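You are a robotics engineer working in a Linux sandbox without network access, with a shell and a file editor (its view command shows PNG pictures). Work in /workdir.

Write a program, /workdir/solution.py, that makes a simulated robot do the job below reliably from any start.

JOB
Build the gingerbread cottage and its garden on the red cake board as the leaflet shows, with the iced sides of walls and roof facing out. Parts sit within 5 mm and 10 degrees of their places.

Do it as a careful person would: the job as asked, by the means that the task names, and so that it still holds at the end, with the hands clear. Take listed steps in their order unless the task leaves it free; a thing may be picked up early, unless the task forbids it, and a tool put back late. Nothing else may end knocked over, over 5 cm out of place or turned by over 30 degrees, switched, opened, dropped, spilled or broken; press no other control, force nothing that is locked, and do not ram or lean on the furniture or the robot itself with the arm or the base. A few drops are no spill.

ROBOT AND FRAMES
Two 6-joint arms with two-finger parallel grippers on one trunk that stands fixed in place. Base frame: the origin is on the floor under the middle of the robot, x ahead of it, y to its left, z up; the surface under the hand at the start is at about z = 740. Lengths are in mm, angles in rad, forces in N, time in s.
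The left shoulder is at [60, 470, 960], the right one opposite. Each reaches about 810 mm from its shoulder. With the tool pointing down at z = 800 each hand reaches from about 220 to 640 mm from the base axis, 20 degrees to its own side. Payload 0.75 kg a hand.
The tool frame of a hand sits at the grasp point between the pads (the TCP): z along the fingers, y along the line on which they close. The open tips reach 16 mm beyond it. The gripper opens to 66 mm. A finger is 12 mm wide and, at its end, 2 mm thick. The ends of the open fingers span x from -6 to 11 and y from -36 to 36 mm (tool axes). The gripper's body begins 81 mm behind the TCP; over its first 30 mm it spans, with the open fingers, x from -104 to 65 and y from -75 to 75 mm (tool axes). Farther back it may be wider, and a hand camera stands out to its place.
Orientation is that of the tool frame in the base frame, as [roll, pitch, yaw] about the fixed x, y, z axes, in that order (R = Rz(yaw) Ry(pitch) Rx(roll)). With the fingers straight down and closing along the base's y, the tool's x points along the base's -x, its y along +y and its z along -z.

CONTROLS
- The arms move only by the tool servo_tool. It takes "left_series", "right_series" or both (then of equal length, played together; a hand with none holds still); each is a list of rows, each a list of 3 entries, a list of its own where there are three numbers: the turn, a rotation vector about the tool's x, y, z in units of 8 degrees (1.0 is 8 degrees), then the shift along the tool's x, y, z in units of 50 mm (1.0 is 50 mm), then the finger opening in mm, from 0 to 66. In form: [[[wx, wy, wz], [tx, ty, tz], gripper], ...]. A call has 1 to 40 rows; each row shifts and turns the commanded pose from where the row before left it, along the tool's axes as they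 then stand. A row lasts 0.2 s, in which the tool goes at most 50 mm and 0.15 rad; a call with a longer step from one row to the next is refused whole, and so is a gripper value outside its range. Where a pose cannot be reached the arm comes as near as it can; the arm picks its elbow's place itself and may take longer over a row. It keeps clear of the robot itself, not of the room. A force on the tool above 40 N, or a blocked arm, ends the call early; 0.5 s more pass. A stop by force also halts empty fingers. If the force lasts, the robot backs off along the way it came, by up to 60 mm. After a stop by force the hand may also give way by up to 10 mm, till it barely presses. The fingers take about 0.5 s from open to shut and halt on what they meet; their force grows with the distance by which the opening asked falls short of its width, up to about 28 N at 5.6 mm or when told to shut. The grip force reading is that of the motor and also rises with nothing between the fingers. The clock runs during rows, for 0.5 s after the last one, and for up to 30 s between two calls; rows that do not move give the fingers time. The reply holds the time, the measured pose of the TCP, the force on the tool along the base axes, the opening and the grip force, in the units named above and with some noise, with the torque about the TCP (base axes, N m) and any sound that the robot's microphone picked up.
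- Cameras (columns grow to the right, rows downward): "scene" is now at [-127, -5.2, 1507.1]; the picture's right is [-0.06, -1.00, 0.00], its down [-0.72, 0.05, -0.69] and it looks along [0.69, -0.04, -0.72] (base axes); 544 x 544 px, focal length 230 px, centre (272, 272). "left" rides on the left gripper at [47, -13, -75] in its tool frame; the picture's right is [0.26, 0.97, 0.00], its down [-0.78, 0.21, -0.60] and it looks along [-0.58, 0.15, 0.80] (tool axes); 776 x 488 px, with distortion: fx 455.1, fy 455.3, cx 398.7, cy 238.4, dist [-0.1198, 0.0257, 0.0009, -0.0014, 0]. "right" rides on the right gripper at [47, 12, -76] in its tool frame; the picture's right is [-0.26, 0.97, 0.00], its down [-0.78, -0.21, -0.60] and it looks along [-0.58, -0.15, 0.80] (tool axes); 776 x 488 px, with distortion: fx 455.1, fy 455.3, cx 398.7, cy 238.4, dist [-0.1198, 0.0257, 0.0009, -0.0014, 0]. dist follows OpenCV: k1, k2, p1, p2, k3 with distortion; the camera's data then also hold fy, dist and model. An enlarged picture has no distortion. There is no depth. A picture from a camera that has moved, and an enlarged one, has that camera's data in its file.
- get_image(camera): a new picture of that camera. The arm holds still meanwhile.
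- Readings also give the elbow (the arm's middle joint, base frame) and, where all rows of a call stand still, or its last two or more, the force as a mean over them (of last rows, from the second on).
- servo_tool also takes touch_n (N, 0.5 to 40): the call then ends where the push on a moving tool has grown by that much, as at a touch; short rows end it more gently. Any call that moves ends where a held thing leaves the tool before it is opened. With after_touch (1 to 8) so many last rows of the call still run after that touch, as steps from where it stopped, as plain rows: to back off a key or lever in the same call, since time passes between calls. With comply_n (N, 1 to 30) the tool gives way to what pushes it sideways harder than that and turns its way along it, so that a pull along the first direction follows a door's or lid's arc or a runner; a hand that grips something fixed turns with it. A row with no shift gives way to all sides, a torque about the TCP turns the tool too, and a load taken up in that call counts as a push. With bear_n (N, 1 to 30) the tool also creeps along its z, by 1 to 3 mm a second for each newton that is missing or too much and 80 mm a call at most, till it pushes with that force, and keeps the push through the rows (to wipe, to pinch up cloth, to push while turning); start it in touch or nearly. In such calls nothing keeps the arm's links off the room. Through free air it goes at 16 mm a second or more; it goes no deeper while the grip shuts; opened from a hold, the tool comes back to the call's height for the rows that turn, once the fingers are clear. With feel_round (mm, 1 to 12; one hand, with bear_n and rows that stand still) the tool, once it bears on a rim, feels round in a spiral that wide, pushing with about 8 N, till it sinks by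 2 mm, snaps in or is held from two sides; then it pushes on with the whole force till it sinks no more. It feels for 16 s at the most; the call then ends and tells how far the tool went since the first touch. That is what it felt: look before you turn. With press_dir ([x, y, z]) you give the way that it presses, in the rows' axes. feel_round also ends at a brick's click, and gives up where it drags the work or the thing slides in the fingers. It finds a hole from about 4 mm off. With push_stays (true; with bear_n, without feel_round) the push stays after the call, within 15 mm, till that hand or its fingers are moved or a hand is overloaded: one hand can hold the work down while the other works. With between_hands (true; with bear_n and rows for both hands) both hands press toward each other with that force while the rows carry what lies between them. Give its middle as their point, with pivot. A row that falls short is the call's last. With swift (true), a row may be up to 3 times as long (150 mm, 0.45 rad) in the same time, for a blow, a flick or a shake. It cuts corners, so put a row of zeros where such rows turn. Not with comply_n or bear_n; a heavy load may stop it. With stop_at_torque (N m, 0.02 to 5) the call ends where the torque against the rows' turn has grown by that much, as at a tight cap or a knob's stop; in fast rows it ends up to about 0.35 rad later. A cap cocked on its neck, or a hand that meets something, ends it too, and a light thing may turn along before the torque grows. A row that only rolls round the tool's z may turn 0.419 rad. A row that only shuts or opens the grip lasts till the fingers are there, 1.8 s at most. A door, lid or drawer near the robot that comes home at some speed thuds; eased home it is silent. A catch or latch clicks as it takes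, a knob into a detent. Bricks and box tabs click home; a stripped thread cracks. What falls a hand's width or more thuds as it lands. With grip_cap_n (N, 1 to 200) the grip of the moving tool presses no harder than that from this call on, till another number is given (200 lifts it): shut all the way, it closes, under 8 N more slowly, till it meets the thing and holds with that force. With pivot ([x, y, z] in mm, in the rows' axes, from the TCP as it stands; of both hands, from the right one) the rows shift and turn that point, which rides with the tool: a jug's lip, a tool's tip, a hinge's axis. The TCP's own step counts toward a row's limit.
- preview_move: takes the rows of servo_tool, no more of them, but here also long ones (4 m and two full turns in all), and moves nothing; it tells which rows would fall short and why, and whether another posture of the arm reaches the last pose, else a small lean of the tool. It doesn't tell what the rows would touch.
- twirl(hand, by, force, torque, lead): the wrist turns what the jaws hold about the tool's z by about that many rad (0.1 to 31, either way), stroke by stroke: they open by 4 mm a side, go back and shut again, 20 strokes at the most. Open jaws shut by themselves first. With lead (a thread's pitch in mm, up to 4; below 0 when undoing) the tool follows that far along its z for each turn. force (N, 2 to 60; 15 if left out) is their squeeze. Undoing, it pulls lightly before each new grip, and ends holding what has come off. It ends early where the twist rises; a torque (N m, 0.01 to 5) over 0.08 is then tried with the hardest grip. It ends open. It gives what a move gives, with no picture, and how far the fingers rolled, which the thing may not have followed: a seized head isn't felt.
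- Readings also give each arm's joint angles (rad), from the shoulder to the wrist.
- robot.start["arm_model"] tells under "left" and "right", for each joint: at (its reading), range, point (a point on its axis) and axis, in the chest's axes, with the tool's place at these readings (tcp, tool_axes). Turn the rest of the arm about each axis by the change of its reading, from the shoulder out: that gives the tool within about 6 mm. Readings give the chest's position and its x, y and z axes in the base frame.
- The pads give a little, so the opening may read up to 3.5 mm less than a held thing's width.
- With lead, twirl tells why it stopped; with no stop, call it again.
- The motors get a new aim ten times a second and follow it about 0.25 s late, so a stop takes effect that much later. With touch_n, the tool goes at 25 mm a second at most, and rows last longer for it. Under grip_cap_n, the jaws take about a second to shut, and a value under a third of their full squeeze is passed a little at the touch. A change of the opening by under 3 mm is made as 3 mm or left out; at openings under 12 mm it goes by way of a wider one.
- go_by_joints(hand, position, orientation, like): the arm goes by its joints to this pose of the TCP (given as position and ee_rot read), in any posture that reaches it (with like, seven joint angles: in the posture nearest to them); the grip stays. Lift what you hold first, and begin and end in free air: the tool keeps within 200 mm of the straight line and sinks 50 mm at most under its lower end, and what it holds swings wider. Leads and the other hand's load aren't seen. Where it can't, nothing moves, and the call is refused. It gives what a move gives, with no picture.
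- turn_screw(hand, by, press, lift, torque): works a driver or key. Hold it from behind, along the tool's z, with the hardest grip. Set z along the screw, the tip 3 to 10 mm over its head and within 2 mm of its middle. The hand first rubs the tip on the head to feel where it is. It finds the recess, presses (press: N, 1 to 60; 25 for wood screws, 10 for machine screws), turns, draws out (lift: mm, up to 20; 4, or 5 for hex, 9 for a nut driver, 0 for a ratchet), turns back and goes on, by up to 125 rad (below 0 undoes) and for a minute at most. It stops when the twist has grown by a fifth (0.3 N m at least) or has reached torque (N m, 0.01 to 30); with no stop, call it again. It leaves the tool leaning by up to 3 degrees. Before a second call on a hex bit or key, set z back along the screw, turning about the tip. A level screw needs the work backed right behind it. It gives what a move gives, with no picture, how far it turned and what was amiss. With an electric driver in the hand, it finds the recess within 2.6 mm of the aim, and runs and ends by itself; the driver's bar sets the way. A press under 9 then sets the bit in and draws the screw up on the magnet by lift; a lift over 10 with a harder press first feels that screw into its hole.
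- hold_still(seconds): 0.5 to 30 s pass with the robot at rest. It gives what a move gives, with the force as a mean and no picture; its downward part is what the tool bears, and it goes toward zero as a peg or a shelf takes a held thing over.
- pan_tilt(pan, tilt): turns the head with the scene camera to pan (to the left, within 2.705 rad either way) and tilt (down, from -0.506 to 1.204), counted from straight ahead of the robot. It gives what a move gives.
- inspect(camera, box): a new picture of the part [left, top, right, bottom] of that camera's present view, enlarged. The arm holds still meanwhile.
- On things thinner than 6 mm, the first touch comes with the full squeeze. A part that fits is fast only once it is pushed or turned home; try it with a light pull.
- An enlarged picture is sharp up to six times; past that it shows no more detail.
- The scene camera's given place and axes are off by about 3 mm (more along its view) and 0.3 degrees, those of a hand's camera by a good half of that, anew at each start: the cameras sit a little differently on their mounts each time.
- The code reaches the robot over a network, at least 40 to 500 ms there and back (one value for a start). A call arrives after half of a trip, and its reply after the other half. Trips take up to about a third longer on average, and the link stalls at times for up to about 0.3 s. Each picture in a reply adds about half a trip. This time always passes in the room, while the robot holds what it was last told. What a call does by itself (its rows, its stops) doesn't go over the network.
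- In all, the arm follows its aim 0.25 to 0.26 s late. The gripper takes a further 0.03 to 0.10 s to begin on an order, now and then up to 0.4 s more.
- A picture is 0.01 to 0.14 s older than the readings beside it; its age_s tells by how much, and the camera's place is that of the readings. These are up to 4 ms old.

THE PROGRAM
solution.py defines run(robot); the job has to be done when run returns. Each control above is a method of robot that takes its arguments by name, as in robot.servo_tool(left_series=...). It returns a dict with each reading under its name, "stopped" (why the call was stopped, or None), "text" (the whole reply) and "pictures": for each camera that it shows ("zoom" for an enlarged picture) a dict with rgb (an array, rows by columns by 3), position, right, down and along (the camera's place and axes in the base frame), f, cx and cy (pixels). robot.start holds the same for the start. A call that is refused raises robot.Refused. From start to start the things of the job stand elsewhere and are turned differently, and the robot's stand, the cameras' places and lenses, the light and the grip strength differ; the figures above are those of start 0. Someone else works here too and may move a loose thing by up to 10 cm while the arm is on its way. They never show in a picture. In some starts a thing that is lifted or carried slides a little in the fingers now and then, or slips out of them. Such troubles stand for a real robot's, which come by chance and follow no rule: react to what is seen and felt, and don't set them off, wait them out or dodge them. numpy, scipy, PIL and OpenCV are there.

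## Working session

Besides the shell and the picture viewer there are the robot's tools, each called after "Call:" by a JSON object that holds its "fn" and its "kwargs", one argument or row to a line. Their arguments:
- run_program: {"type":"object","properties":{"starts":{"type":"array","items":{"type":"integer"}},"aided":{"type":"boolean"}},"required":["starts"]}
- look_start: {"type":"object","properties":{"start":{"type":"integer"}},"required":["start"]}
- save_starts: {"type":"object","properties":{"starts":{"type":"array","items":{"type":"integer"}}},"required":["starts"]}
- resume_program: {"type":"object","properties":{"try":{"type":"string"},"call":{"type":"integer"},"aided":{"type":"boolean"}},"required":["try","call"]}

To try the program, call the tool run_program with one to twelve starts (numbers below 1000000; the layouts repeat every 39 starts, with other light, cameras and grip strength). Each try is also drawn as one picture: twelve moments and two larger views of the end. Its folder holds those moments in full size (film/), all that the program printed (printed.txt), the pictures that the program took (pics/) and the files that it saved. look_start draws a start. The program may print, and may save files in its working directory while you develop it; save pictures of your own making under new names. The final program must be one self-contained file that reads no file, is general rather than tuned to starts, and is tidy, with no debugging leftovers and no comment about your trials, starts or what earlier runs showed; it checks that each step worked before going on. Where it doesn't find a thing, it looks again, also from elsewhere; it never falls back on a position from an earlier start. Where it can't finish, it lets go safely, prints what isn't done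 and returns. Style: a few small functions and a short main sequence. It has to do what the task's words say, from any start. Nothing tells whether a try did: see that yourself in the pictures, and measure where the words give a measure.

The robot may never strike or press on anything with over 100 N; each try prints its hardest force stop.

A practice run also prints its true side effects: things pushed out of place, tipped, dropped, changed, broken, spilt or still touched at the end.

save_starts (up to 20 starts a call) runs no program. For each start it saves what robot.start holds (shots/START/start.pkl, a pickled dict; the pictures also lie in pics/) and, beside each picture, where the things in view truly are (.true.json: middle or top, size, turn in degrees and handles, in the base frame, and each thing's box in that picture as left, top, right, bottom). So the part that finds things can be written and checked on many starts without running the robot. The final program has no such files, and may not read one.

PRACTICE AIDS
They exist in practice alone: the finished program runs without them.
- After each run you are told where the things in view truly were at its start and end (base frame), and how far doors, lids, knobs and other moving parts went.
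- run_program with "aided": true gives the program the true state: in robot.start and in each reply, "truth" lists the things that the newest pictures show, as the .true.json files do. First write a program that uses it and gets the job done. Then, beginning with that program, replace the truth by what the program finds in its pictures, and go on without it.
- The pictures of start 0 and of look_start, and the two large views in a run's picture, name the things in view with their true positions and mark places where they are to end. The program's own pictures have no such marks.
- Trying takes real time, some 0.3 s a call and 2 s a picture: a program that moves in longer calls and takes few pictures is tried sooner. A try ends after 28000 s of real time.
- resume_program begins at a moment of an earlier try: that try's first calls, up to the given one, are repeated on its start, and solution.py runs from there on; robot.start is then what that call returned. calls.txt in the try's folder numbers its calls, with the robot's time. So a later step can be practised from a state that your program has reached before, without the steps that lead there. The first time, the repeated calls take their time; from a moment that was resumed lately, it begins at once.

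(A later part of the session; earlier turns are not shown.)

```bash
cd /workdir; cat src/d_hand.py src/e_plan.py
```

```text
# ---------------------------------------------------------------- hands

LOWEST = np.array([-2.9, -1.7, 0.52, -2.9, 0.25, -2.9])
HIGHEST = np.array([2.9, 1.18, 2.95, 2.9, 2.08, 2.9])
AT_EASE = np.array([0.3, 0.15, 0.45, 0.3, 0.45, 0.3])
SCATTER = np.array([1.6, 2.5, 3.5, 2, 2.5, 2.3]) / 1000
BIAS_SIGMA = np.array([0.5, 0.6, 0.6, 1.2, 1.2, 1.2])
PAD = np.array([3, 0, 12])
GRIP_FORCE, SHARED_GRIP_FORCE, WIDE_OPEN = 18, 13, 66


def pose_reading(reply, side):
    return pose(Rotation.from_euler('xyz', reply[side + '_ee_rot']).as_matrix(), reply[side + '_position'])


def joint_readings(reply, side):
    """An arm's joint angles, refined by the steadier reading of its tool's position."""
    joints = np.delete(reply[side + '_joint angles'], 2)
    here, *beside = tool_pose(side, joints + np.eye(7, 6, -1) / 1000)[:, :3, 3]
    return joints + np.linalg.pinv((beside - here).T) @ (reply[side + '_position'] - here) / 1000


class Hand(Body):
    """An arm's tool. Its true joint angles are the readings plus a bias that is found by sight."""

    def __init__(self, robot, side):
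        super().__init__(side, palm_shape(side), sharp=False)
        self.robot, self.side, self.other = robot, side, None
        self.load, self.hold = None, None
        self.bias, self.doubt = np.zeros(6), 3.0
        self.fingers = [Body('finger', shape, self, sharp=not root)
                        for sign in (1, -1) for root, shape in enumerate(finger_shapes(sign))]
        self.limbs = [Body('limb', Shape(box(-25, x, -25, 25, -20, 320, DARK), 12), sharp=False) for x in (80, 25)]
        self.pinch = Body('pinch', None, self, shift(*PAD))
        mount = inv(pose_reading(robot.start, side)) @ camera_pose(robot.start['pictures'][side])
        self.camera = Camera(robot, side, self, mount)
        self.read(robot.start)
        self.aim, self.lead, self.jaws = self.joints, np.zeros(6), WIDE_OPEN

    def read(self, reply):
        self.joints, self.opening = joint_readings(reply, self.side), reply[self.side + '_opening']
        self.show(self.angles, self.opening)

    @property
    def angles(self):
        return self.joints + self.bias

    def show(self, angles, opening):
        """Sets the model of the arm to these true angles and this opening."""
        self.limbs[0].local, self.limbs[1].local, self.local = links(self.side, angles)
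        for finger, sign in zip(self.fingers, (1, 1, -1, -1)):
            finger.local = shift(y=sign * opening / 2)

    def level_load(self):
        """A flat part can only slide and swivel between the pads."""
        x, _, z, at = self.pinch.local[:3].T * (1, 0, 1)
        self.pinch.local = frame(z, x, at)

    def pieces(self):
        return [self] + self.fingers + self.limbs

    def twists(self):
        steps = inv(self.local) @ tool_pose(self.side, self.angles + np.eye(6) * np.radians(0.01))
        return 100 * np.hstack([steps[:, :3, 3], rotation_vector(steps)])

    def nudge(self, step):
        self.bias = self.bias + np.radians(step)
        self.show(self.angles, self.opening)

    @cached_property
    def feelers(self):
        """Points on the shut gripper, densest at its tips, and the side to which each opens."""
        finger = np.vstack([body.shape.cloud for body in self.fingers[:2]])
        finger = np.vstack([thinned(finger[finger[:, 2] > -12], 4), thinned(finger[finger[:, 2] <= -12], 10)])
        groups = [finger, finger * (1, -1, 1), thinned(self.shape.cloud, 18), thinned(self.shape.edges[:, 0], 8)]
        points, sides = np.vstack(groups), np.repeat([Y, -Y, 0 * Y, 0 * Y], [len(group) for group in groups], 0)
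        order = np.argsort(-points[:, 2])
        return points[order], sides[order]

    def hull(self, tools, openings, share=slice(None)):
        """The gripper's points at these tool poses, from the tips back, and the margin that each has to keep."""
        points, sides = self.feelers[0][share], self.feelers[1][share]
        return apply(tools, points + np.multiply.outer(openings, sides) / 2), 0.08 * norm(points - PAD, axis=1)

    def angles_for(self, tools):
        angles = joints_for(self.side, tools)
        if np.isnan(angles).any():
            raise Setback(f'too far for the {self.side} arm')
        return angles

    def strain(self, tools):
        """How hard each tool pose is on the joints; infinite where the arm can't take it."""
        joints = joints_for(self.side, tools) - self.bias
        slack = np.minimum(joints - LOWEST, HIGHEST - joints) / AT_EASE
        return np.where((slack > 0).all(-1), ((1 - slack).clip(0) ** 2).sum(-1), np.inf)

    def play(self, aims):
        """Commands these joint angles, one a row."""
        poses = tool_pose(self.side, np.array([self.aim, *aims]))
        steps = inv(poses[:-1]) @ poses[1:]
        rows = [[spin.tolist(), move.tolist(), float(self.jaws)]
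                for spin, move in zip(rotation_vector(steps) / np.radians(8), steps[:, :3, 3] / 50)]
        self.aim, force = aims[-1], GRIP_FORCE if self.jaws or self.other.jaws else SHARED_GRIP_FORCE
        for first in range(0, len(rows), 40):
            reply = self.robot.servo_tool(**{self.side + '_series': rows[first:first + 40]}, grip_cap_n=force)
            self.read(reply)
            self.other.read(reply)
            if reply['stopped'] or 'out of reach' in reply['text']:
                self.aim, self.lead = self.joints, np.zeros(6)
                raise Setback(reply['stopped']) if reply['stopped'] else Shortfall(f'the {self.side} arm fell short')

    @property
    def sag(self):
        """How far the aim is ahead of the joints, beyond their friction."""
        return self.aim - self.joints - self.lead

    def pressing(self, sag):
        """How far the aim lies beyond what the tool touches, given the sag that the arm had in free air."""
        return gap(tool_pose(self.side, self.joints + self.sag - sag), tool_pose(self.side, self.joints))[0]

    def unwind(self, sag, rows=3):
        """Stops pressing: takes the aim back to the sag that the arm had in free air."""
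        self.play(np.linspace(self.aim, self.joints + self.lead + sag, rows + 1)[1:])

    def follow(self, path, pace):
        """Goes along true joint angles at pace mm a row. Each joint's aim leads it by the play of its friction."""
        aims = [self.aim]
        for step in np.diff([self.angles, *path], axis=0):
            reach = norm((apply(tool_pose(self.side, aims[-1]), -HAND * Z) - SHOULDER[self.side])[:2])
            lead = np.array([4.2, max(0.026 * reach, 8), 5.8, 2, 1, 5]) / 1000
            lead = (self.lead * (step != 0) + 10 * step).clip(-lead, lead)
            aims.append(aims[-1] + step + lead - self.lead)
            self.lead = lead
        poses = tool_pose(self.side, np.array(aims))
        distances, degrees = gap(poses[:-1], poses[1:])
        progress = np.cumsum([0, *np.maximum(distances, 6 * degrees) / pace])
        self.doubt = max(self.doubt, min(self.doubt + progress[-1] * pace / 250, 1))
        count = int(progress[-1] + min(progress[-1], 3)) + 1
        speeds = np.minimum(np.minimum(np.arange(count) + 1, count - np.arange(count)), 3)
        rows = np.cumsum([*speeds, 0]) / speeds.sum() * progress[-1]
        self.play(np.column_stack([np.interp(rows, progress, joint) for joint in np.transpose(aims)]))

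    def steer(self, target, pace=10):
        """Goes straight to a true tool pose."""
        distance, degrees = gap(self.pose, target)
        path = self.angles_for(straight(self.pose, target, int(distance / 8 + degrees / 2) + 2))
        if abs(np.diff(path, axis=0)).max() > 0.5:
            raise Setback(f'the {self.side} arm has no straight way')
        self.follow(path[1:], pace)

    def home_in(self, target, points=PAD[None], lax=0 * Z):
        """Brings these points of the tool exactly to a pose, less so along the lax direction.

        The last millimetres are made with as few joints as will do, since each adds its scatter.
        """
        if gap(self.pose, target)[0] > 6:
            self.steer(target)
        choices, before = np.array(list(itertools.product((0, 1), repeat=6))), 120
        for _ in range(4):
            tools = tool_pose(self.side, self.angles + np.eye(7, 6, -1) * SCATTER)
            offsets = (apply(tools, points) - apply(target, points)) @ (np.eye(3) - 0.7 * np.outer(lax, lax))
            error, *beside = np.hstack([offsets.reshape(7, -1) / len(points) ** 0.5, 30 * rotation_vector(inv(target) @ tools)])
            rates = (beside - error) * choices[..., None]
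            steps = -np.linalg.solve(rates @ rates.swapaxes(1, 2) + 0.003 * np.eye(6), (rates @ error)[..., None])
            left = ((error + (steps * rates).sum(1)) ** 2).sum(1) + (rates ** 2).sum((1, 2))
            if left.min() > left[0] - 0.25 or left[0] > max(0.6 * before, 5):
                break
            before = left[0]
            self.follow([self.angles + steps[left.argmin(), :, 0] * SCATTER], 12)

    def grip(self, opening):
        """Opens or shuts the fingers. A hand that already holds the part eases its grip first."""
        if opening != self.jaws:
            self.jaws = opening
            if not opening and self.other.load:
                self.other.play([self.other.aim] * 2)
            self.play([self.aim] * (2 if opening else 6))


# ---------------------------------------------------------------- parts and their grasps

Hold = namedtuple('Hold', 'hand tool width opening')
Plan = namedtuple('Plan', 'cost hold meeting taker', defaults=(None, None, None))
STANDOFF, LIFT, HOVER = 55, 45, 30
DETOUR = 3
ON_TABLE = np.array([1, 1, 0.01, 0.01, 0.01, 0.35])
RESTING, JUST_LET_GO = np.array([1.5, 1.5, 0.25, 2, 2, 2]), np.array([1.5, 1.5, 2, 4, 4, 2])


class Grasps(namedtuple('Grasps', 'tools widths openings flaws')):
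    """Tool poses in a part's frame, with the part's width there, the opening to come with, and a cost."""

    def hold(self, hand, k):
        return Hold(hand, self.tools[k], self.widths[k], self.openings[k])

    def plan(self, hand, costs):
        return Plan(costs.min(), self.hold(hand, costs.argmin()))


def alike_grasps(tools, width, gape, flaws):
    return Grasps(tools, *np.broadcast_arrays(width, width + gape, flaws + np.zeros(len(tools))))


def joined(*grasps):
    return Grasps(*map(np.concatenate, zip(*grasps)))


def pinches(shape, spots, closing, width, flaws=0.0, rolls=(0,), gape=16):
    """Pinches at these spots of a part, from all sides."""
    leans = turn(closing, np.arange(0, 360, 15))[:, None] @ frame(-Z, np.cross(Z, closing)) @ turn(Z, rolls)
    leans = leans.reshape(-1, 4, 4) @ shift(*-PAD)
    tools = np.concatenate([shift(*spot) @ leans for spot in spots])
    flaws = np.repeat(flaws + norm(np.array(spots) - shape.middle, axis=1) / 80, len(leans))
    x, y, z = abs(apply(inv(tools), thinned(shape.cloud, 4)) - PAD + 90 * Z).transpose(2, 0, 1)
    between = (x < 38 - z / 3) & (z < 96)
    fits = np.where(between, (z > 62) & (y < width / 2 + 1.2), z > 26).all(1)
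    return alike_grasps(tools[fits], width, gape, flaws[fits])


def edge_pinches(x, heights, width, gape):
    """Pinches across the edges of a cookie, for when it lies flat."""
    tools = [turn(Z, side) @ shift(across, 2.3 - 5 * np.sin(np.radians(abs(lean))), z) @ turn(X, lean)
             @ frame(Y, up * Z) @ shift(-PAD[0], 0, -16)
             for side, across, z, lean, up in itertools.product((0, 180), {x, -x}, heights, range(-30, 31, 15), (1, -1))]
    return alike_grasps(np.array(tools), width, gape, 5)


def cookie_grasps(shape, *edges):
    spots, inset = insets([loop[:, ::2] for loop in shape.faces[0][0]], 1)
    rings = [thinned(spots[abs(inset - depth) < 0.6], 3 + shape.radius / 5) for depth in (5, 9, 14, 20)]
    return joined(edge_pinches(*edges), *[pinches(shape, np.insert(ring, 1, 0, 1), Y, 6, flaw, rolls=(0, 180))
                                          for ring, flaw in zip(rings, (1.2, 0.5, 0.15, 0)) if len(ring)])


def chimney_grasps(shape):
    spots = np.array([(0, 0, 20), (0, 0, 25), (6, 0, 24), (-6, 0, 24)])
    return joined(pinches(shape, spots, Y, 25), pinches(shape, spots[:, [1, 0, 2]], X, 31))


def lollipop_grasps(shape):
    ball = [pinches(shape, [52.5 * Z], unit(Y + slant * Z), 21, abs(slant), gape=gape)
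            for slant, gape in ((0, 16), (0, 7), (0.4, 12), (-0.4, 12))]
    return joined(*ball, pinches(shape, [24 * Z, 33 * Z], Y, 5, 0.5, gape=11))


def gumdrop_grasps(shape):
    spots, flaws = np.outer([5, 9, 11.5, 14], Z), np.array([0.4, 0, 0.1, 0.6])
    end_on = shift(z=10) @ frame(X, Y) @ turn(Z, [0, 180]) @ shift(*-PAD)
    return joined(pinches(shape, spots, Y, 17.5, flaws), pinches(shape, spots, Y, 17.5, flaws + 0.6, gape=7),
                  alike_grasps(end_on, 20, 14, 1.5))


def handles(places, width):
    """Pinches from above on what stands at these places of a plate."""
    leans = turn(Y, [-20, -10, 0, 10, 20])[:, None] @ turn(Z, [0, 180])
    leans = shift(z=5) @ leans.reshape(-1, 4, 4) @ frame(-Z, X) @ shift(*-PAD)
    tools = np.concatenate([place @ leans for place in places])
    return alike_grasps(tools, width, 16, 10 * (1 + tools[:, 2, 2]))


class Site(Body):
    """Where a part can be put: the length, direction and play of the way in, and the parts that bear it there."""

    def __init__(self, plate, local, stroke, way_out=Z, play=1.3, bearers=()):
        super().__init__('site', None, plate, local)
        self.stroke, self.way_out, self.play, self.bearers = stroke, way_out, play, bearers

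    def seat(self, height=0):
        """The part's pose at this height over its seat, which moves along with the bearers."""
        offsets = [body.centre - apply(body.site.pose, body.shape.middle) for body in self.bearers]
        return shift(*np.mean(offsets or [0 * Z], 0)) @ self.pose @ shift(*height * self.way_out)

    def exit(self):
        """The straight move that takes a part from its seat to well over it."""
        return self.pose[:3, :3] @ self.way_out * (self.stroke + HOVER)


class Part(Body):
    """A part with its site, holders and bare resting poses in which to grasp it anew, and the turns that leave it alike."""

    def __init__(self, name, shape, grasps, site, stopovers=(), rests=(), alike=1, leeway=RESTING):
        super().__init__(name, shape)
        self.grasps, self.site, self.stopovers, self.rests, self.leeway = grasps, site, stopovers, rests, leeway
        self.turns, self.is_round = turn(Z, np.arange(alike) * 360 / alike), alike > 2

    def hinges(self):
        return pose(self.pose[:3, :3].T, self.shape.middle)


# ---------------------------------------------------------------- planning

class Obstacles:
    def __init__(self, bodies):
        self.tree = cKDTree(np.concatenate([body.points for body in bodies]), 32, balanced_tree=False)

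    def room(self, points, margins, most=12):
        """The least room, up to the most that matters, that sets of points have beyond their margins."""
        distances = self.tree.query(points, eps=0.1, distance_upper_bound=most + np.max(margins))[0]
        return (np.minimum(distances, points[..., 2] - TABLE) - margins).min(-1).clip(max=most)


def crowding(room, least):
    return np.where(room > least, 1.5 * (1 - room / 12) ** 2, np.inf)


def access(hand, poses, grasps, way_out, obstacles, least):
    """For each pose of a part and each grasp, the cost of getting the fingers there and of taking the way out."""
    tools = shift(*3 * unit(way_out)) @ poses[:, None] @ grasps.tools
    costs = np.max([hand.strain(t) for t in (tools, tools @ shift(z=-STANDOFF), shift(*way_out) @ tools)], 0)
    rooms = np.full((2,) + costs.shape, 12.0)
    stations = [(0, tools, grasps.widths), (0, tools, grasps.openings),
                (1, tools @ shift(z=-25), grasps.openings), (1, shift(*20 * unit(way_out)) @ tools, grasps.widths)]
    for share in (slice(0, 24), slice(24, None, 9), slice(25, None, 2)):
        for k, station, openings in stations:
            live = np.nonzero(np.isfinite(costs) & (rooms.min(0) > least))
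            room = obstacles.room(*hand.hull(station[live], openings[live[1]], share))
            rooms[k][live] = np.minimum(rooms[k][live], room)
    return costs + crowding(rooms, least).mean(0) + grasps.flaws


def favoured(costs, count):
    """Draws indices, those with low costs most often."""
    odds = np.exp((costs.min() - costs) / 0.5)
    return RANDOM.choice(len(costs), count, p=odds / odds.sum())


def cheapest(plans):
    return min(plans, key=lambda plan: plan.cost)


def way_out(part):
    """The straight move that frees a part from where it is."""
    return part.site.exit() if norm((part.pose - part.site.pose)[:3, 3]) < part.site.stroke + 5 else LIFT * Z


class Planner:
    """Finds the holds by which a part gets to a site. Cookies may change hands on the way; sweets are too small."""

    def __init__(self, part, hands, obstacles, meeting, least):
        self.part, self.hands, self.obstacles, self.meeting, self.least = part, hands, obstacles, meeting, least
        self.at = cache(lambda site: self.starts(site.seat(), site.exit()))

    def starts(self, where, way_out):
        """Each hand's grasps of the part in a pose, each from its best side and with the cost of holding it so."""
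        grasps, turns = self.part.grasps, self.part.turns
        costs = {hand: access(hand, where @ turns, grasps, way_out, self.obstacles, self.least) for hand in self.hands}
        return {hand: grasps._replace(tools=turns[cost.argmin(0)] @ grasps.tools, flaws=cost.min(0))
                for hand, cost in costs.items()}

    def from_rest(self, starts, site):
        return self.best(site, [(hand, grasps, grasps.flaws + self.at(site)[hand].flaws) for hand, grasps in starts.items()])

    def from_hold(self, hand, site):
        """A plan from a hand's present hold. Where it has no hand-over, its tool is turned to suit the seat."""
        tool, width, turns = inv(self.part.pose) @ hand.pose, hand.hold.width, self.part.turns
        start = alike_grasps(tool[None], width, hand.hold.opening - width, 0)
        costs = access(hand, site.seat() @ turns, start, site.exit(), self.obstacles, self.least - 1.3)
        return self.best(site, [(hand, start._replace(tools=turns[costs.argmin()] @ start.tools), costs.min(0))])

    def onward(self, stop, site, stops):
        """The cost from a stopover to a site, for sweets perhaps by way of one more."""
        def cost(here, there):
            return DETOUR + self.from_rest(self.at(here), there).cost

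        return min([cost(stop, site)] + [cost(stop, via) + cost(via, site) for via in stops if self.part.is_round])

    def best(self, site, options):
        plans = [starts.plan(hand, direct) for hand, starts, direct in options]
        for count, (hand, starts, _) in itertools.product((1, 2), options):
            if cheapest(plans).cost > DETOUR * count + starts.flaws.min() + 1 and not self.part.is_round:
                plans.append(self.relay(hand, starts, site, count))
        return cheapest(plans)

    def relay(self, hand, starts, site, count, tries=2500):
        """The best of many random chains of holds with this many hand-overs."""
        grasps, hands, best = self.part.grasps, [hand, hand.other, hand][:count + 1], Plan(np.inf)
        stages = [starts] + [grasps] * (count - 1) + [self.at(site)[hands[-1]]]
        if not all(np.isfinite(stage.flaws).any() for stage in stages):
            return best
        for k, stage in enumerate(stages):
            picks = favoured(stage.flaws, tries)
            stages[k] = Grasps(*(column[picks] for column in stage))
            stages[k].tools[:] = RANDOM.choice(self.part.turns if k else [np.eye(4)], tries) @ stages[k].tools
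        meetings, strains = zip(*[self.meet(hands[k], inv(stages[k].tools) @ stages[k + 1].tools) for k in range(count)])
        costs = DETOUR * count + sum(strains) + sum(stage.flaws for stage in stages)
        for n in np.argsort(costs)[:700]:
            if costs[n] + 0.3 >= best.cost:
                break
            holds = [stage.hold(hand, n) for stage, hand in zip(stages, hands)]
            cost = costs[n] + sum(self.closeness(meetings[k][n], *holds[k:k + 2]) for k in range(count))
            best = cheapest([best, Plan(cost, holds[0], meetings[0][n], holds[1])])
        return best

    def meet(self, giver, offsets):
        """For each offset from the giving to the taking tool, an easy and low pose of the giver, and its cost."""
        places = self.meeting + RANDOM.uniform((-30, -60, 0), (40, 60, 120), (4000, 3)) + self.part.shape.radius * Z
        pool = pose(Rotation.random(len(places), RANDOM).as_matrix(), places)
        own = giver.strain(pool) + (pool[:, 2, 2] + 0.4).clip(0) + (places[:, 2] - places[:, 2].min()) / 150
        choices = favoured(own, (len(offsets), 30))
        takers = pool[choices] @ offsets[:, None]
        strain = np.maximum(giver.other.strain(takers), giver.other.strain(takers @ shift(z=-STANDOFF)))
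        strain += own[choices] + (takers[..., 2, 2] + 0.4).clip(0) + 3 * (offsets[:, None, 2, 2] - 0.2).clip(0)
        return pool[choices[np.arange(len(offsets)), strain.argmin(1)]], strain.min(1)

    def closeness(self, meeting, giver, taker):
        """The cost of two grippers' nearness to each other and to other things, as the one comes and the other goes."""
        where, backing = meeting @ inv(giver.tool), straight(shift(), shift(z=-STANDOFF), 3)
        given, margins = giver.hand.hull(meeting @ backing, (giver.width + giver.opening) / 2)
        taken, _ = taker.hand.hull(where @ taker.tool @ backing, (taker.width + taker.opening) / 2)
        room = self.obstacles.room(apply(where, self.part.shape.cloud[::5]), 12)
        for hold, still, moving in ((giver, given[0], taken), (taker, taken[0], given)):
            if room > 4:
                solid = np.vstack([still, apply(where @ hold.tool, hold.hand.shape.cloud)])
                distances, _ = cKDTree(solid, balanced_tree=False).query(moving, distance_upper_bound=30)
                room = min(room, (distances - margins).min())
        is_clear = room > 4 and self.obstacles.room(np.vstack([given, taken]), margins + 13).min() > 0
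        return crowding(room, 4) if is_clear else np.inf


def sweep(corners):
    """Closely spaced joint angles along a path through these corners."""
    levers = np.array([600, 600, 450, 250, 250, 150])
    return np.concatenate([np.linspace(a, b, int(norm((b - a) * levers) / 15) + 2)[1:]
                           for a, b in zip(corners, corners[1:])])


def route(hand, goal, obstacles):
    """A path to these true joint angles that keeps the gripper, the forearm and the load clear."""
    points, margins = hand.hull(np.eye(4), hand.opening)
    if hand.load:
        load = apply(inv(hand.pose) @ hand.load.pose, thinned(hand.load.shape.cloud, 7))
        points, margins = np.vstack([points, load]), np.append(margins, np.full(len(load), 2))
    bone = np.outer(np.linspace(0, FOREARM, 9), Z)
    margins = np.append(margins, np.full(len(bone), 30))

    def room(angles, among=obstacles):
        _, fore, tool = links(hand.side, angles)
        return among.room(np.vstack([apply(tool, points), apply(fore, bone)]), margins, 26)

    def escape(angles):
        """Short steps away from the other hand, till there is room."""
        trials = joints_for(hand.side, pose(position=15 * unit(RANDOM.normal(size=(40, 3)))) @ tool_pose(hand.side, angles))
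        best = max([angles, *trials[np.isfinite(trials).all(1)]], key=lambda trial: room(trial, other_hand))
        return [angles] + (escape(best) if min(room(best, other_hand) - 1, 20) > room(angles, other_hand) else [])

    start, at_start, at_goal = hand.angles, room(hand.angles), room(goal)
    other_hand = Obstacles(hand.other.pieces())
    ends = escape(start), escape(goal)
    for attempt in range(400):
        leaving, coming = ends if attempt % 2 == 0 or attempt < 60 else ([start], [goal])
        lifts = RANDOM.uniform(0, min(0.05 * attempt, 0.7), (2, 1)) * np.eye(6)[1]
        vias = [leaving[-1], coming[-1]] - lifts + RANDOM.normal(size=(2, 6)) * (attempt > 12) * RANDOM.uniform(0, 0.3)
        path = sweep([*leaving, *vias.clip(np.minimum(LOWEST, goal), np.maximum(HIGHEST, goal)), *coming[::-1]])
        steps = np.arange(len(path))
        need = np.minimum(at_start - 4 + 2 * steps, at_goal - 4 + 2 * steps[::-1]).clip(max=25 - attempt / 30)
        if all(room(path[k]) >= need[k] for k in RANDOM.permutation(steps)):
            return path
    raise Setback(f'no free way for the {hand.side} arm')
```

```bash
cd /workdir; cat src/c_vision.py
```

```text
# ---------------------------------------------------------------- the model and its pictures

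SURE, LIKELY, DOUBTFUL = 0.52, 0.45, 0.23


class Body:
    """A thing in the model; local is its pose in its parent's frame."""

    def __init__(self, name, shape=None, parent=None, local=np.eye(4), sharp=True):
        self.name, self.shape, self.parent, self.local, self.sharp = name, shape, parent, local, sharp

    @property
    def pose(self):
        return self.parent.pose @ self.local if self.parent else self.local

    @property
    def centre(self):
        return apply(self.pose, self.shape.middle)

    @property
    def points(self):
        return apply(self.pose, self.shape.cloud)

    def strayed(self, points):
        """How far the body has gone from where it had these points."""
        return norm(self.points - points, axis=1).mean()

    def put(self, where, parent):
        self.parent, self.local = parent, inv(parent.pose) @ where if parent else where

    def rides_on(self, other):
        return self is other or (self.parent is not None and self.parent.rides_on(other))

    def hinges(self):
        """The frame in which the body is shifted and turned to suit the pictures, within its own."""
        return np.eye(4)

    def twists(self):
        """The body's six freedoms in its own frame, as rows of (shift, turn)."""
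        *axes, pivot = self.hinges()[:3].T
        return np.block([[np.array(axes), np.zeros((3, 3))], [np.radians(np.cross(pivot, axes)), np.radians(axes)]])

    def nudge(self, step):
        hinges = self.hinges()
        self.local = self.local @ hinges @ pose(Rotation.from_rotvec(np.radians(step[3:])).as_matrix(), step[:3]) @ inv(hinges)


def tones(rgb):
    """Brightness and two hues, on a log scale so that their steps ignore the light."""
    mix = np.array([[1, 1, 1], [3, -3, 0], [0, 3, -3]], np.float32) / 3
    return cv2.GaussianBlur(cv2.transform(np.log(rgb + np.float32(25)), mix), (0, 0), 0.9)


def near_clipped(edges, face, near=5.0):
    """Cuts the faces' edges at a plane just ahead of the camera."""
    behind = edges[:, :, 2] < near
    cut = behind[:, 0] != behind[:, 1]
    a, b = edges[cut, 0], edges[cut, 1]
    crossings = a + (b - a) * ((near - a[:, 2]) / (b[:, 2] - a[:, 2]))[:, None]
    stubs = np.stack([np.where(behind[cut, :1], b, a), crossings], 1)
    whole = ~behind.any(1)
    return (np.concatenate([edges[whole], stubs, crossings.reshape(-1, 2, 3)]),
            np.concatenate([face[whole], face[cut], face[cut][::2]]))


def runs(starts, counts):
    """For ranges of integers: which range each member belongs to, and the members."""
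    which = np.repeat(np.arange(len(counts)), counts)
    return which, np.arange(len(which)) + (starts - np.cumsum(counts) + counts)[which]


def rasterise(corners, face, planes, width, height):
    """The nearest face at each pixel, as nearness * 2 ** 16 + its number + 1."""
    (u0, v0), (u1, v1) = corners.transpose(1, 2, 0)
    top, bottom = np.ceil(np.sort([v0, v1], 0) - 0.5).clip(0, height).astype(int)
    edge, row = runs(top, bottom - top)
    column = np.ceil(u0[edge] + (row + 0.5 - v0[edge]) * (u1 - u0)[edge] / (v1 - v0)[edge] - 0.5)
    crossings = np.sort((face[edge] * height + row) * (width + 1) + column.clip(0, width).astype(int))
    line, first = np.divmod(crossings[::2], width + 1)
    span, column = runs(first, crossings[1::2] - crossings[::2])
    face, row = np.divmod(line, height)
    a, b, c = planes[face].T * 1e9
    nearness = (a[span] * column + (a / 2 + b * (row + 0.5) + c)[span]).astype(int)
    keys = np.zeros(height * width, int)
    np.maximum.at(keys, (row * width)[span] + column, (nearness << 16) + (face + 1)[span])
    return keys.reshape(height, width)


class View:
    """A picture together with the body of the camera that took it."""

    def __init__(self, camera, picture):
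        self.camera, self.rgb = camera, picture['rgb']
        self.focal, self.centre = picture['f'], np.array([picture['cx'], picture['cy']])
        self.size = np.array(self.rgb.shape[1::-1]) // 8 * 8
        self.rgb = self.rgb[:self.size[1], :self.size[0]]

    def pixels(self, points):
        local = apply(inv(self.camera.pose), points)
        return local[..., :2] / local[..., 2:] * self.focal + self.centre

    def rays(self, pixels):
        """Directions to these pixels, one unit long along the camera's axis."""
        slopes = (np.asarray(pixels, float) - self.centre) / self.focal
        return np.concatenate([slopes, np.ones_like(slopes[..., :1])], -1) @ self.camera.pose[:3, :3].T

    def spots(self, pixels, depths):
        return self.camera.pose[:3, 3] + self.rays(pixels + 0.5) * depths[pixels[..., 1], pixels[..., 0], None]

    def may_show(self, body):
        corners = self.rays([(0, 0), (self.size[0], 0), self.size, (0, self.size[1])])
        walls = unit(np.cross(corners, np.roll(corners, -1, 0)))
        return (walls @ (body.centre - self.camera.pose[:3, 3])).min() > -body.shape.radius

    def render(self, bodies, scale):
        """The model as this camera sees it: depth keys, and each face's colour and owner."""
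        seen_from = inv(self.camera.pose)
        edges, faces, planes, colours, owners = [], [], [], [[WOOD]], [-1]
        for number, body in enumerate(bodies):
            shape, world = body.shape, body.pose
            local = seen_from @ world
            normals = shape.normals @ local[:3, :3].T
            offsets = (normals * apply(local, shape.anchors)).sum(1)
            front = (offsets < -1e-3)[shape.face]
            edges.append(apply(local, shape.edges[front]))
            faces.append(shape.face[front] + len(owners) - 1)
            planes.append(normals / np.minimum(offsets, -1e-3)[:, None])
            colours.append(shape.colours * (1 - p('shade', 0.3) * (shape.colour != DARK) * (1 - shape.normals @ world[2, :3]))[:, None])
            owners += [number] * len(normals)
        edges, faces = near_clipped(np.concatenate(edges), np.concatenate(faces))
        focal, (cx, cy) = self.focal / scale, self.centre / scale
        planes = np.concatenate(planes) @ np.array([[1, 0, -cx], [0, 1, -cy], [0, 0, focal]]) / focal
        keys = rasterise(edges[..., :2] / edges[..., 2:] * focal + (cx, cy), faces, planes, *self.size // scale)
        return keys, np.concatenate(colours).astype(np.float32), np.array(owners)

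    def depths(self, bodies):
        """At each pixel, how far along the camera's axis the model or else the table lies."""
        falls = -self.rays(np.indices(self.size).T + 0.5)[..., 2].clip(max=-0.01)
        return np.minimum(1e9 / (self.render(bodies, 1)[0] >> 16).clip(1), (self.camera.pose[2, 3] - TABLE) / falls)


def camera_pose(picture):
    return frame(picture['along'], np.array(picture['right']), picture['position'])


class Camera(Body):
    """Takes enlarged pictures of a ball of space."""

    def __init__(self, robot, name, parent, local):
        super().__init__(name, None, parent, local)
        self.robot, self.whole = robot, View(self, robot.start['pictures'][name])

    def box(self, centre, radius):
        depth = max(apply(inv(self.pose), centre)[2], 1)
        size, half = self.whole.size, max(radius * self.whole.focal / depth, 20)
        half = np.minimum(half * size / size[1], size / 2)
        middle = self.whole.pixels(centre).clip(half, size - half)
        return np.concatenate([middle - half, middle + half])

    def snap(self, centre, radius):
        reply = self.robot.inspect(camera=self.name, box=self.box(centre, radius).tolist())
        return View(self, reply['pictures']['zoom'])

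    def foresee(self, centre, radius):
        """The view that snap would give, without its picture."""
        box = self.box(centre, radius)
        zoom = self.whole.size[0] / (box[2] - box[0])
        cx, cy = (self.whole.centre - box[:2]) * zoom
        return View(self, {'rgb': self.whole.rgb, 'f': self.whole.focal * zoom, 'cx': cx, 'cy': cy})


class Outline:
    """Points on the model's visible edges in one view, to be matched with its picture."""

    def __init__(self, view, bodies, scale, most=260):
        bodies = [body for body in bodies if view.may_show(body)] or bodies
        keys, colours, owners = view.render(bodies, scale // 2)
        size = tuple(view.size // scale)
        drawn = cv2.resize(colours[keys & 0xFFFF], size, interpolation=cv2.INTER_AREA)
        self.drawn = tones(drawn)
        self.real = tones(cv2.resize(view.rgb, size, interpolation=cv2.INTER_AREA))
        nearest = cv2.dilate(keys.astype(float), np.ones((5, 5)))[::2, ::2].astype(int)
        owner = owners[nearest & 0xFFFF]
        cues = np.float32([body.shape.cues for body in bodies])[owner][:, :, None]
        slopes = np.stack(np.gradient(self.drawn, axis=(1, 0)), 2) * cues
        on_edge = (slopes ** 2).sum((2, 3)) > 0.05 ** 2
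        on_edge &= cv2.morphologyEx((keys & 0xFFFF).astype(np.uint16), cv2.MORPH_GRADIENT,
                                    np.ones((2, 2)))[1::2, 1::2] > 0
        on_edge &= np.array([body.sharp for body in bodies] + [False])[owner]
        on_edge[:4], on_edge[-4:], on_edge[:, :4], on_edge[:, -4:] = False, False, False, False
        rows, columns = np.nonzero(on_edge)
        crowd = np.bincount(owner[rows, columns], minlength=1)[owner[rows, columns]]
        keep = RANDOM.random(len(rows)) * crowd < most * np.sqrt(crowd / most).clip(1)
        rows, columns = rows[keep], columns[keep]
        self.view, self.bodies, self.scale, self.owner = view, bodies, scale, owner[rows, columns]
        self.spots = np.column_stack([columns, rows]).astype(np.float32)
        self.slopes, self.cues = slopes[rows, columns], cues[rows, columns]
        self.normals = np.linalg.eigh(self.slopes @ self.slopes.swapaxes(1, 2))[1][..., 1]
        self.depths = 1e9 / (nearest[rows, columns] >> 16)

    def flow(self, free):
        """How far each point moves in the picture for one sigma of each freedom."""
        camera = self.view.camera.pose
        rays = self.view.rays((self.spots + 0.5) * self.scale)
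        points, slopes = camera[:3, 3] + rays * self.depths[:, None], rays @ camera[:3, :2]
        columns = []
        for node, sigma in free.items():
            rides = np.array([body.rides_on(node) for body in self.bodies], float)[self.owner]
            rides -= self.view.camera.rides_on(node)
            twists, at = node.twists() * np.array(sigma)[:, None], node.pose
            motion = twists[:, :3] + np.cross(twists[:, 3:], apply(inv(at), points)[:, None])
            motion = motion @ (at[:3, :3].T @ camera[:3, :3]) * (rides / self.depths)[:, None, None]
            columns.append(motion[..., :2] - motion[..., 2:] * slopes[:, None])
        return np.concatenate(columns, 1) * self.view.focal / self.scale

    def rates(self, free):
        """The part of the flow that goes across the edges."""
        return np.einsum('nkd,nd->nk', self.flow(free), self.normals)

    def profiles(self, image, reach):
        line = self.spots[:, None] + np.arange(-reach, reach + 1, dtype=np.float32)[:, None] * self.normals[:, None]
        along = cv2.remap(image, line, None, cv2.INTER_LINEAR, borderMode=cv2.BORDER_REPLICATE)
        return np.diff(along, axis=1) * self.cues

    def likeness(self, reach):
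        """For each point and each shift across its edge, the match from -1 to 1."""
        if not len(self.spots):
            return np.zeros((0, 2 * reach + 1))
        drawn = self.profiles(self.drawn, 3) * np.hanning(8)[1:-1, None]
        real = np.lib.stride_tricks.sliding_window_view(self.profiles(self.real, reach + 3), 6, 1)
        real = real * np.hanning(8)[1:-1]
        return (2 * np.einsum('nkc,nsck->ns', drawn, real)
                / ((drawn ** 2).sum((1, 2))[:, None] + (real ** 2).sum((2, 3)) + 0.002))

    def scorer(self, flow):
        """A function that rates many trial steps by the edges that they bring into line."""
        flow = flow.astype(np.float32)
        moving = np.nonzero(abs(flow).max((1, 2)) > 0.02)[0]
        use = moving[::len(moving) // 250 + 1]
        real = np.stack(np.gradient(self.real, axis=(1, 0)), 2).reshape(*self.real.shape[:2], 6)
        real, drawn = np.pad(real, ((1, 1), (1, 1), (0, 0))), self.slopes[use].reshape(-1, 6)
        limit, power = np.array(real.shape[1::-1]) - 1, (drawn ** 2).sum(1) + 0.001
        cues = np.tile(self.cues[use, 0], 2)

        def score(steps):
            spots = self.spots[use] + np.tensordot(steps.astype(np.float32), flow[use], (1, 1)) + 1.5
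            spots = spots.clip(0, limit).astype(int)
            found = real.reshape(-1, 6).take(spots[..., 1] * real.shape[1] + spots[..., 0], 0) * cues
            match = 2 * np.einsum('knc,nc->kn', found, drawn) / (np.einsum('knc,knc->kn', found, found) + power)
            return (match.clip(0) ** 2).sum(1) * len(moving) / max(len(use), 1)
        return score


def rough_step(outlines, free, offset):
    """Searches the freedoms of each body in turn, widely at first and then round the best trials."""
    step = np.zeros(len(offset))
    flows = [outline.flow(free) for outline in outlines]
    for k in range(len(free)):
        own, scorers = slice(6 * k, 6 * k + 6), []
        for outline, flow in zip(outlines, flows):
            scorers.append(outline.scorer(flow[:, own]))
        best = np.zeros((1, 6))
        for width, count in ((1.2, 700), (0.4, 250), (0.2, 200), (0.1, 150), (0.05, 100)):
            trials = best[np.arange(count) % len(best)]
            trials = np.vstack([best, trials + width * RANDOM.normal(size=(count, 6))])
            merit = sum(score(trials) for score in scorers) - 0.5 * ((trials + offset[own]) ** 2).sum(1)
            best = trials[np.argsort(-merit)[:count // 30]]
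        step[own] = best[0]
        for outline, flow in zip(outlines, flows):
            outline.spots = outline.spots + np.tensordot(flow[:, own], best[0], (1, 0)).astype(np.float32)
    return step


def fine_step(outlines, free, offset, reach):
    """Robust least squares on the edges' shifts. Gives the step and each point's match."""
    rates = np.concatenate([o.rates(free) for o in outlines])
    curves = np.concatenate([o.likeness(reach) for o in outlines])
    slack = np.concatenate([0.6 * o.view.focal / o.scale / o.depths for o in outlines])
    shifts, rows, step = np.arange(-reach, reach + 1), np.arange(len(rates)), np.zeros(len(offset))
    for window in np.hypot.outer(np.geomspace(reach / 1.5, 0.7, 7), slack):
        expected = rates @ step
        peak = (curves - 0.15 * ((shifts[:, None] - expected) / (window + 1)).T ** 2)[:, 1:-1].argmax(1) + 1
        before, match, after = (curves[rows, peak + d] for d in (-1, 0, 1))
        found = shifts[peak] + ((after - before) / (2 * (2 * match - before - after).clip(0.02))).clip(-1, 1)
        match = match * np.exp(-0.5 * ((found - expected) / (1.3 * window)) ** 2)
        weights = (match - 0.3).clip(0) / (1 + slack ** 2 / 2)
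        information = rates.T * weights @ rates + np.eye(len(step))
        step = np.linalg.solve(information, rates.T @ (weights * found) - offset)
    return step, match


class Fit:
    """Moves the free bodies, each within its six sigmas, till the model matches the views."""

    def __init__(self, views, bodies, sought, steady={}, rough=(8, 4)):
        self.views, self.free = views, sought | steady
        self.sigmas = np.concatenate(list(self.free.values()))
        self.offset = np.zeros(len(self.sigmas))
        for scale in rough:
            self.advance(rough_step([Outline(v, bodies, scale) for v in views], sought, self.offset))
        for scale, reach in ((4, 5), (2, 5), (2, 3)):
            outlines = [Outline(v, bodies, scale) for v in views]
            step, self.matches = fine_step(outlines, self.free, self.offset, reach)
            self.advance(step)
        self.matched, self.state = self.matches > 0.55, snapshot(self.free)
        self.owners = np.concatenate([np.array(o.bodies)[o.owner] for o in outlines])
        self.sources = np.concatenate([[o.view] * len(o.owner) for o in outlines])

    def advance(self, step):
        self.offset += step
        for node, part in zip(self.free, (step * self.sigmas).reshape(-1, 6)):
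            node.nudge(part)

    def support(self, body):
        """The share of a body's visible edges that the pictures bear out."""
        own = self.owners == body
        return self.matched[own].sum() / (own.sum() + 10)

    def evidence(self, body):
        return (self.matches[self.owners == body] - 0.5).sum()

    def agreement(self, *views):
        own = np.any([self.sources == view for view in views], 0)
        return (self.matched[own].sum() + 30) / (own.sum() + 50)

    def trust(self, body):
        return min([self.support(body)] + [self.agreement(view) for view in self.views])


def snapshot(nodes):
    return {node: dict(vars(node)) for node in nodes}


def restore(state):
    for node, values in state.items():
        vars(node).update(values)
        node.nudge(np.zeros(6))


def careful_fit(views, bodies, sought, subject, steady={}):
    """Fits, and searches again more widely as long as the pictures don't bear the result out."""
    start, fits = snapshot(sought | steady), []
    for width in (1, 2, 3, 4):
        restore(start)
        fits.append(Fit(views, bodies, {node: width * np.array(sigma) for node, sigma in sought.items()}, steady))
        if fits[-1].trust(subject) > SURE:
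            break
    best = max(fits, key=lambda fit: fit.trust(subject) + fit.agreement(*views) + 0.12 * (fit is fits[0]))
    restore(best.state)
    return best


def colour_map(view, bodies, colour):
    """For each pixel, from -1 to 1, how much better this colour explains it than the model or another colour does."""
    keys, colours, _ = view.render(bodies, 1)
    real, light = tones(view.rgb), view.rgb.mean(2, np.float32, keepdims=True)

    def misfit(paint):
        paint = np.float32(paint)
        return (real - tones(paint * light / paint.mean(-1, keepdims=True)))[..., 1:]

    rivals = {WHITE, WOOD, PINK, PURPLE, YELLOW, RED} - {colour, RED if colour == CHERRY else colour}
    drawn, own, *others = [misfit(paint) for paint in (colours[keys & 0xFFFF], colour, *rivals)]
    own, *others = norm(np.array([own, drawn, *others]) - np.median(drawn, (0, 1)), axis=3)
    return ((np.min(others, 0) - own) / 0.06).clip(-1, 1)


def patches(image):
    """The pixels of each patch in a colour map, the largest patch first."""
    mask = cv2.morphologyEx(np.uint8(image > 0.3), cv2.MORPH_OPEN, np.ones((3, 3)))
    count, labels = cv2.connectedComponents(cv2.dilate(mask, np.ones((3, 3))))
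    return sorted((np.argwhere(labels == k)[:, ::-1] for k in range(1, count)), key=len, reverse=True)


class Silhouette:
    """Rates poses of a shape's heart by how much of its main colour and of white it covers in the views."""

    def __init__(self, views, bodies, shape):
        points, face = shape.skin
        self.views, self.points, self.normals = views, points - shape.heart, shape.normals[face]
        self.scatter = 8 + shape.radius / 2
        self.white = (shape.colours[face] == WHITE).all(1).astype(int)
        self.maps = [np.stack([colour_map(view, bodies, colour) for colour in (shape.colour, WHITE)]) for view in views]
        self.depths = [view.depths(bodies) for view in views]

    def cover(self, poses, rigour=1):
        """The rigour tells how much other colours count against a pose."""
        total = 0
        for view, maps, depths in zip(self.views, self.maps, self.depths):
            local = inv(view.camera.pose) @ poses
            points = apply(local, self.points)
            pixels = (points[..., :2] / points[..., 2:] * view.focal + view.centre).clip(0, view.size - 1).astype(int)
            columns, rows = np.moveaxis(pixels, 2, 0)
            facing = (-unit(local[:, None, :3, 3]) @ local[:, :3, :3] @ self.normals.T)[:, 0].clip(0)
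            seen = points[..., 2] < depths[rows, columns] + 2
            total += (facing * seen * maps[self.white, rows, columns].clip(-rigour)).mean(1)
        return total

    def guesses(self, spot, count=160):
        """Poses near a spot that cover the colours well, the best first."""
        poses = pose(Rotation.random(20 * count, RANDOM).as_matrix(), spot + RANDOM.normal(size=(20 * count, 3)) * self.scatter)
        poses = poses[np.argsort(-self.cover(poses, 0))[:count]]
        for rigour, reach in ((0.1, 1), (0.4, 0.6), (0.7, 0.3)):
            merits = self.cover(poses, rigour)
            for width in np.geomspace(reach, reach / 4, 50):
                steps = RANDOM.normal(size=(2, count, 3)) * width * RANDOM.random((2, count, 1))
                trials = poses @ pose(Rotation.from_rotvec(steps[0]).as_matrix(), 12 * steps[1])
                trials[merits < 0.5 * merits.max(), :3, 3] = poses[merits.argmax(), :3, 3]
                rivals = self.cover(trials, rigour)
                poses[rivals > merits], merits = trials[rivals > merits], np.maximum(merits, rivals)
        return poses[np.argsort(-merits)[:(merits > 0.75 * merits.max()).sum() + 1]]
```

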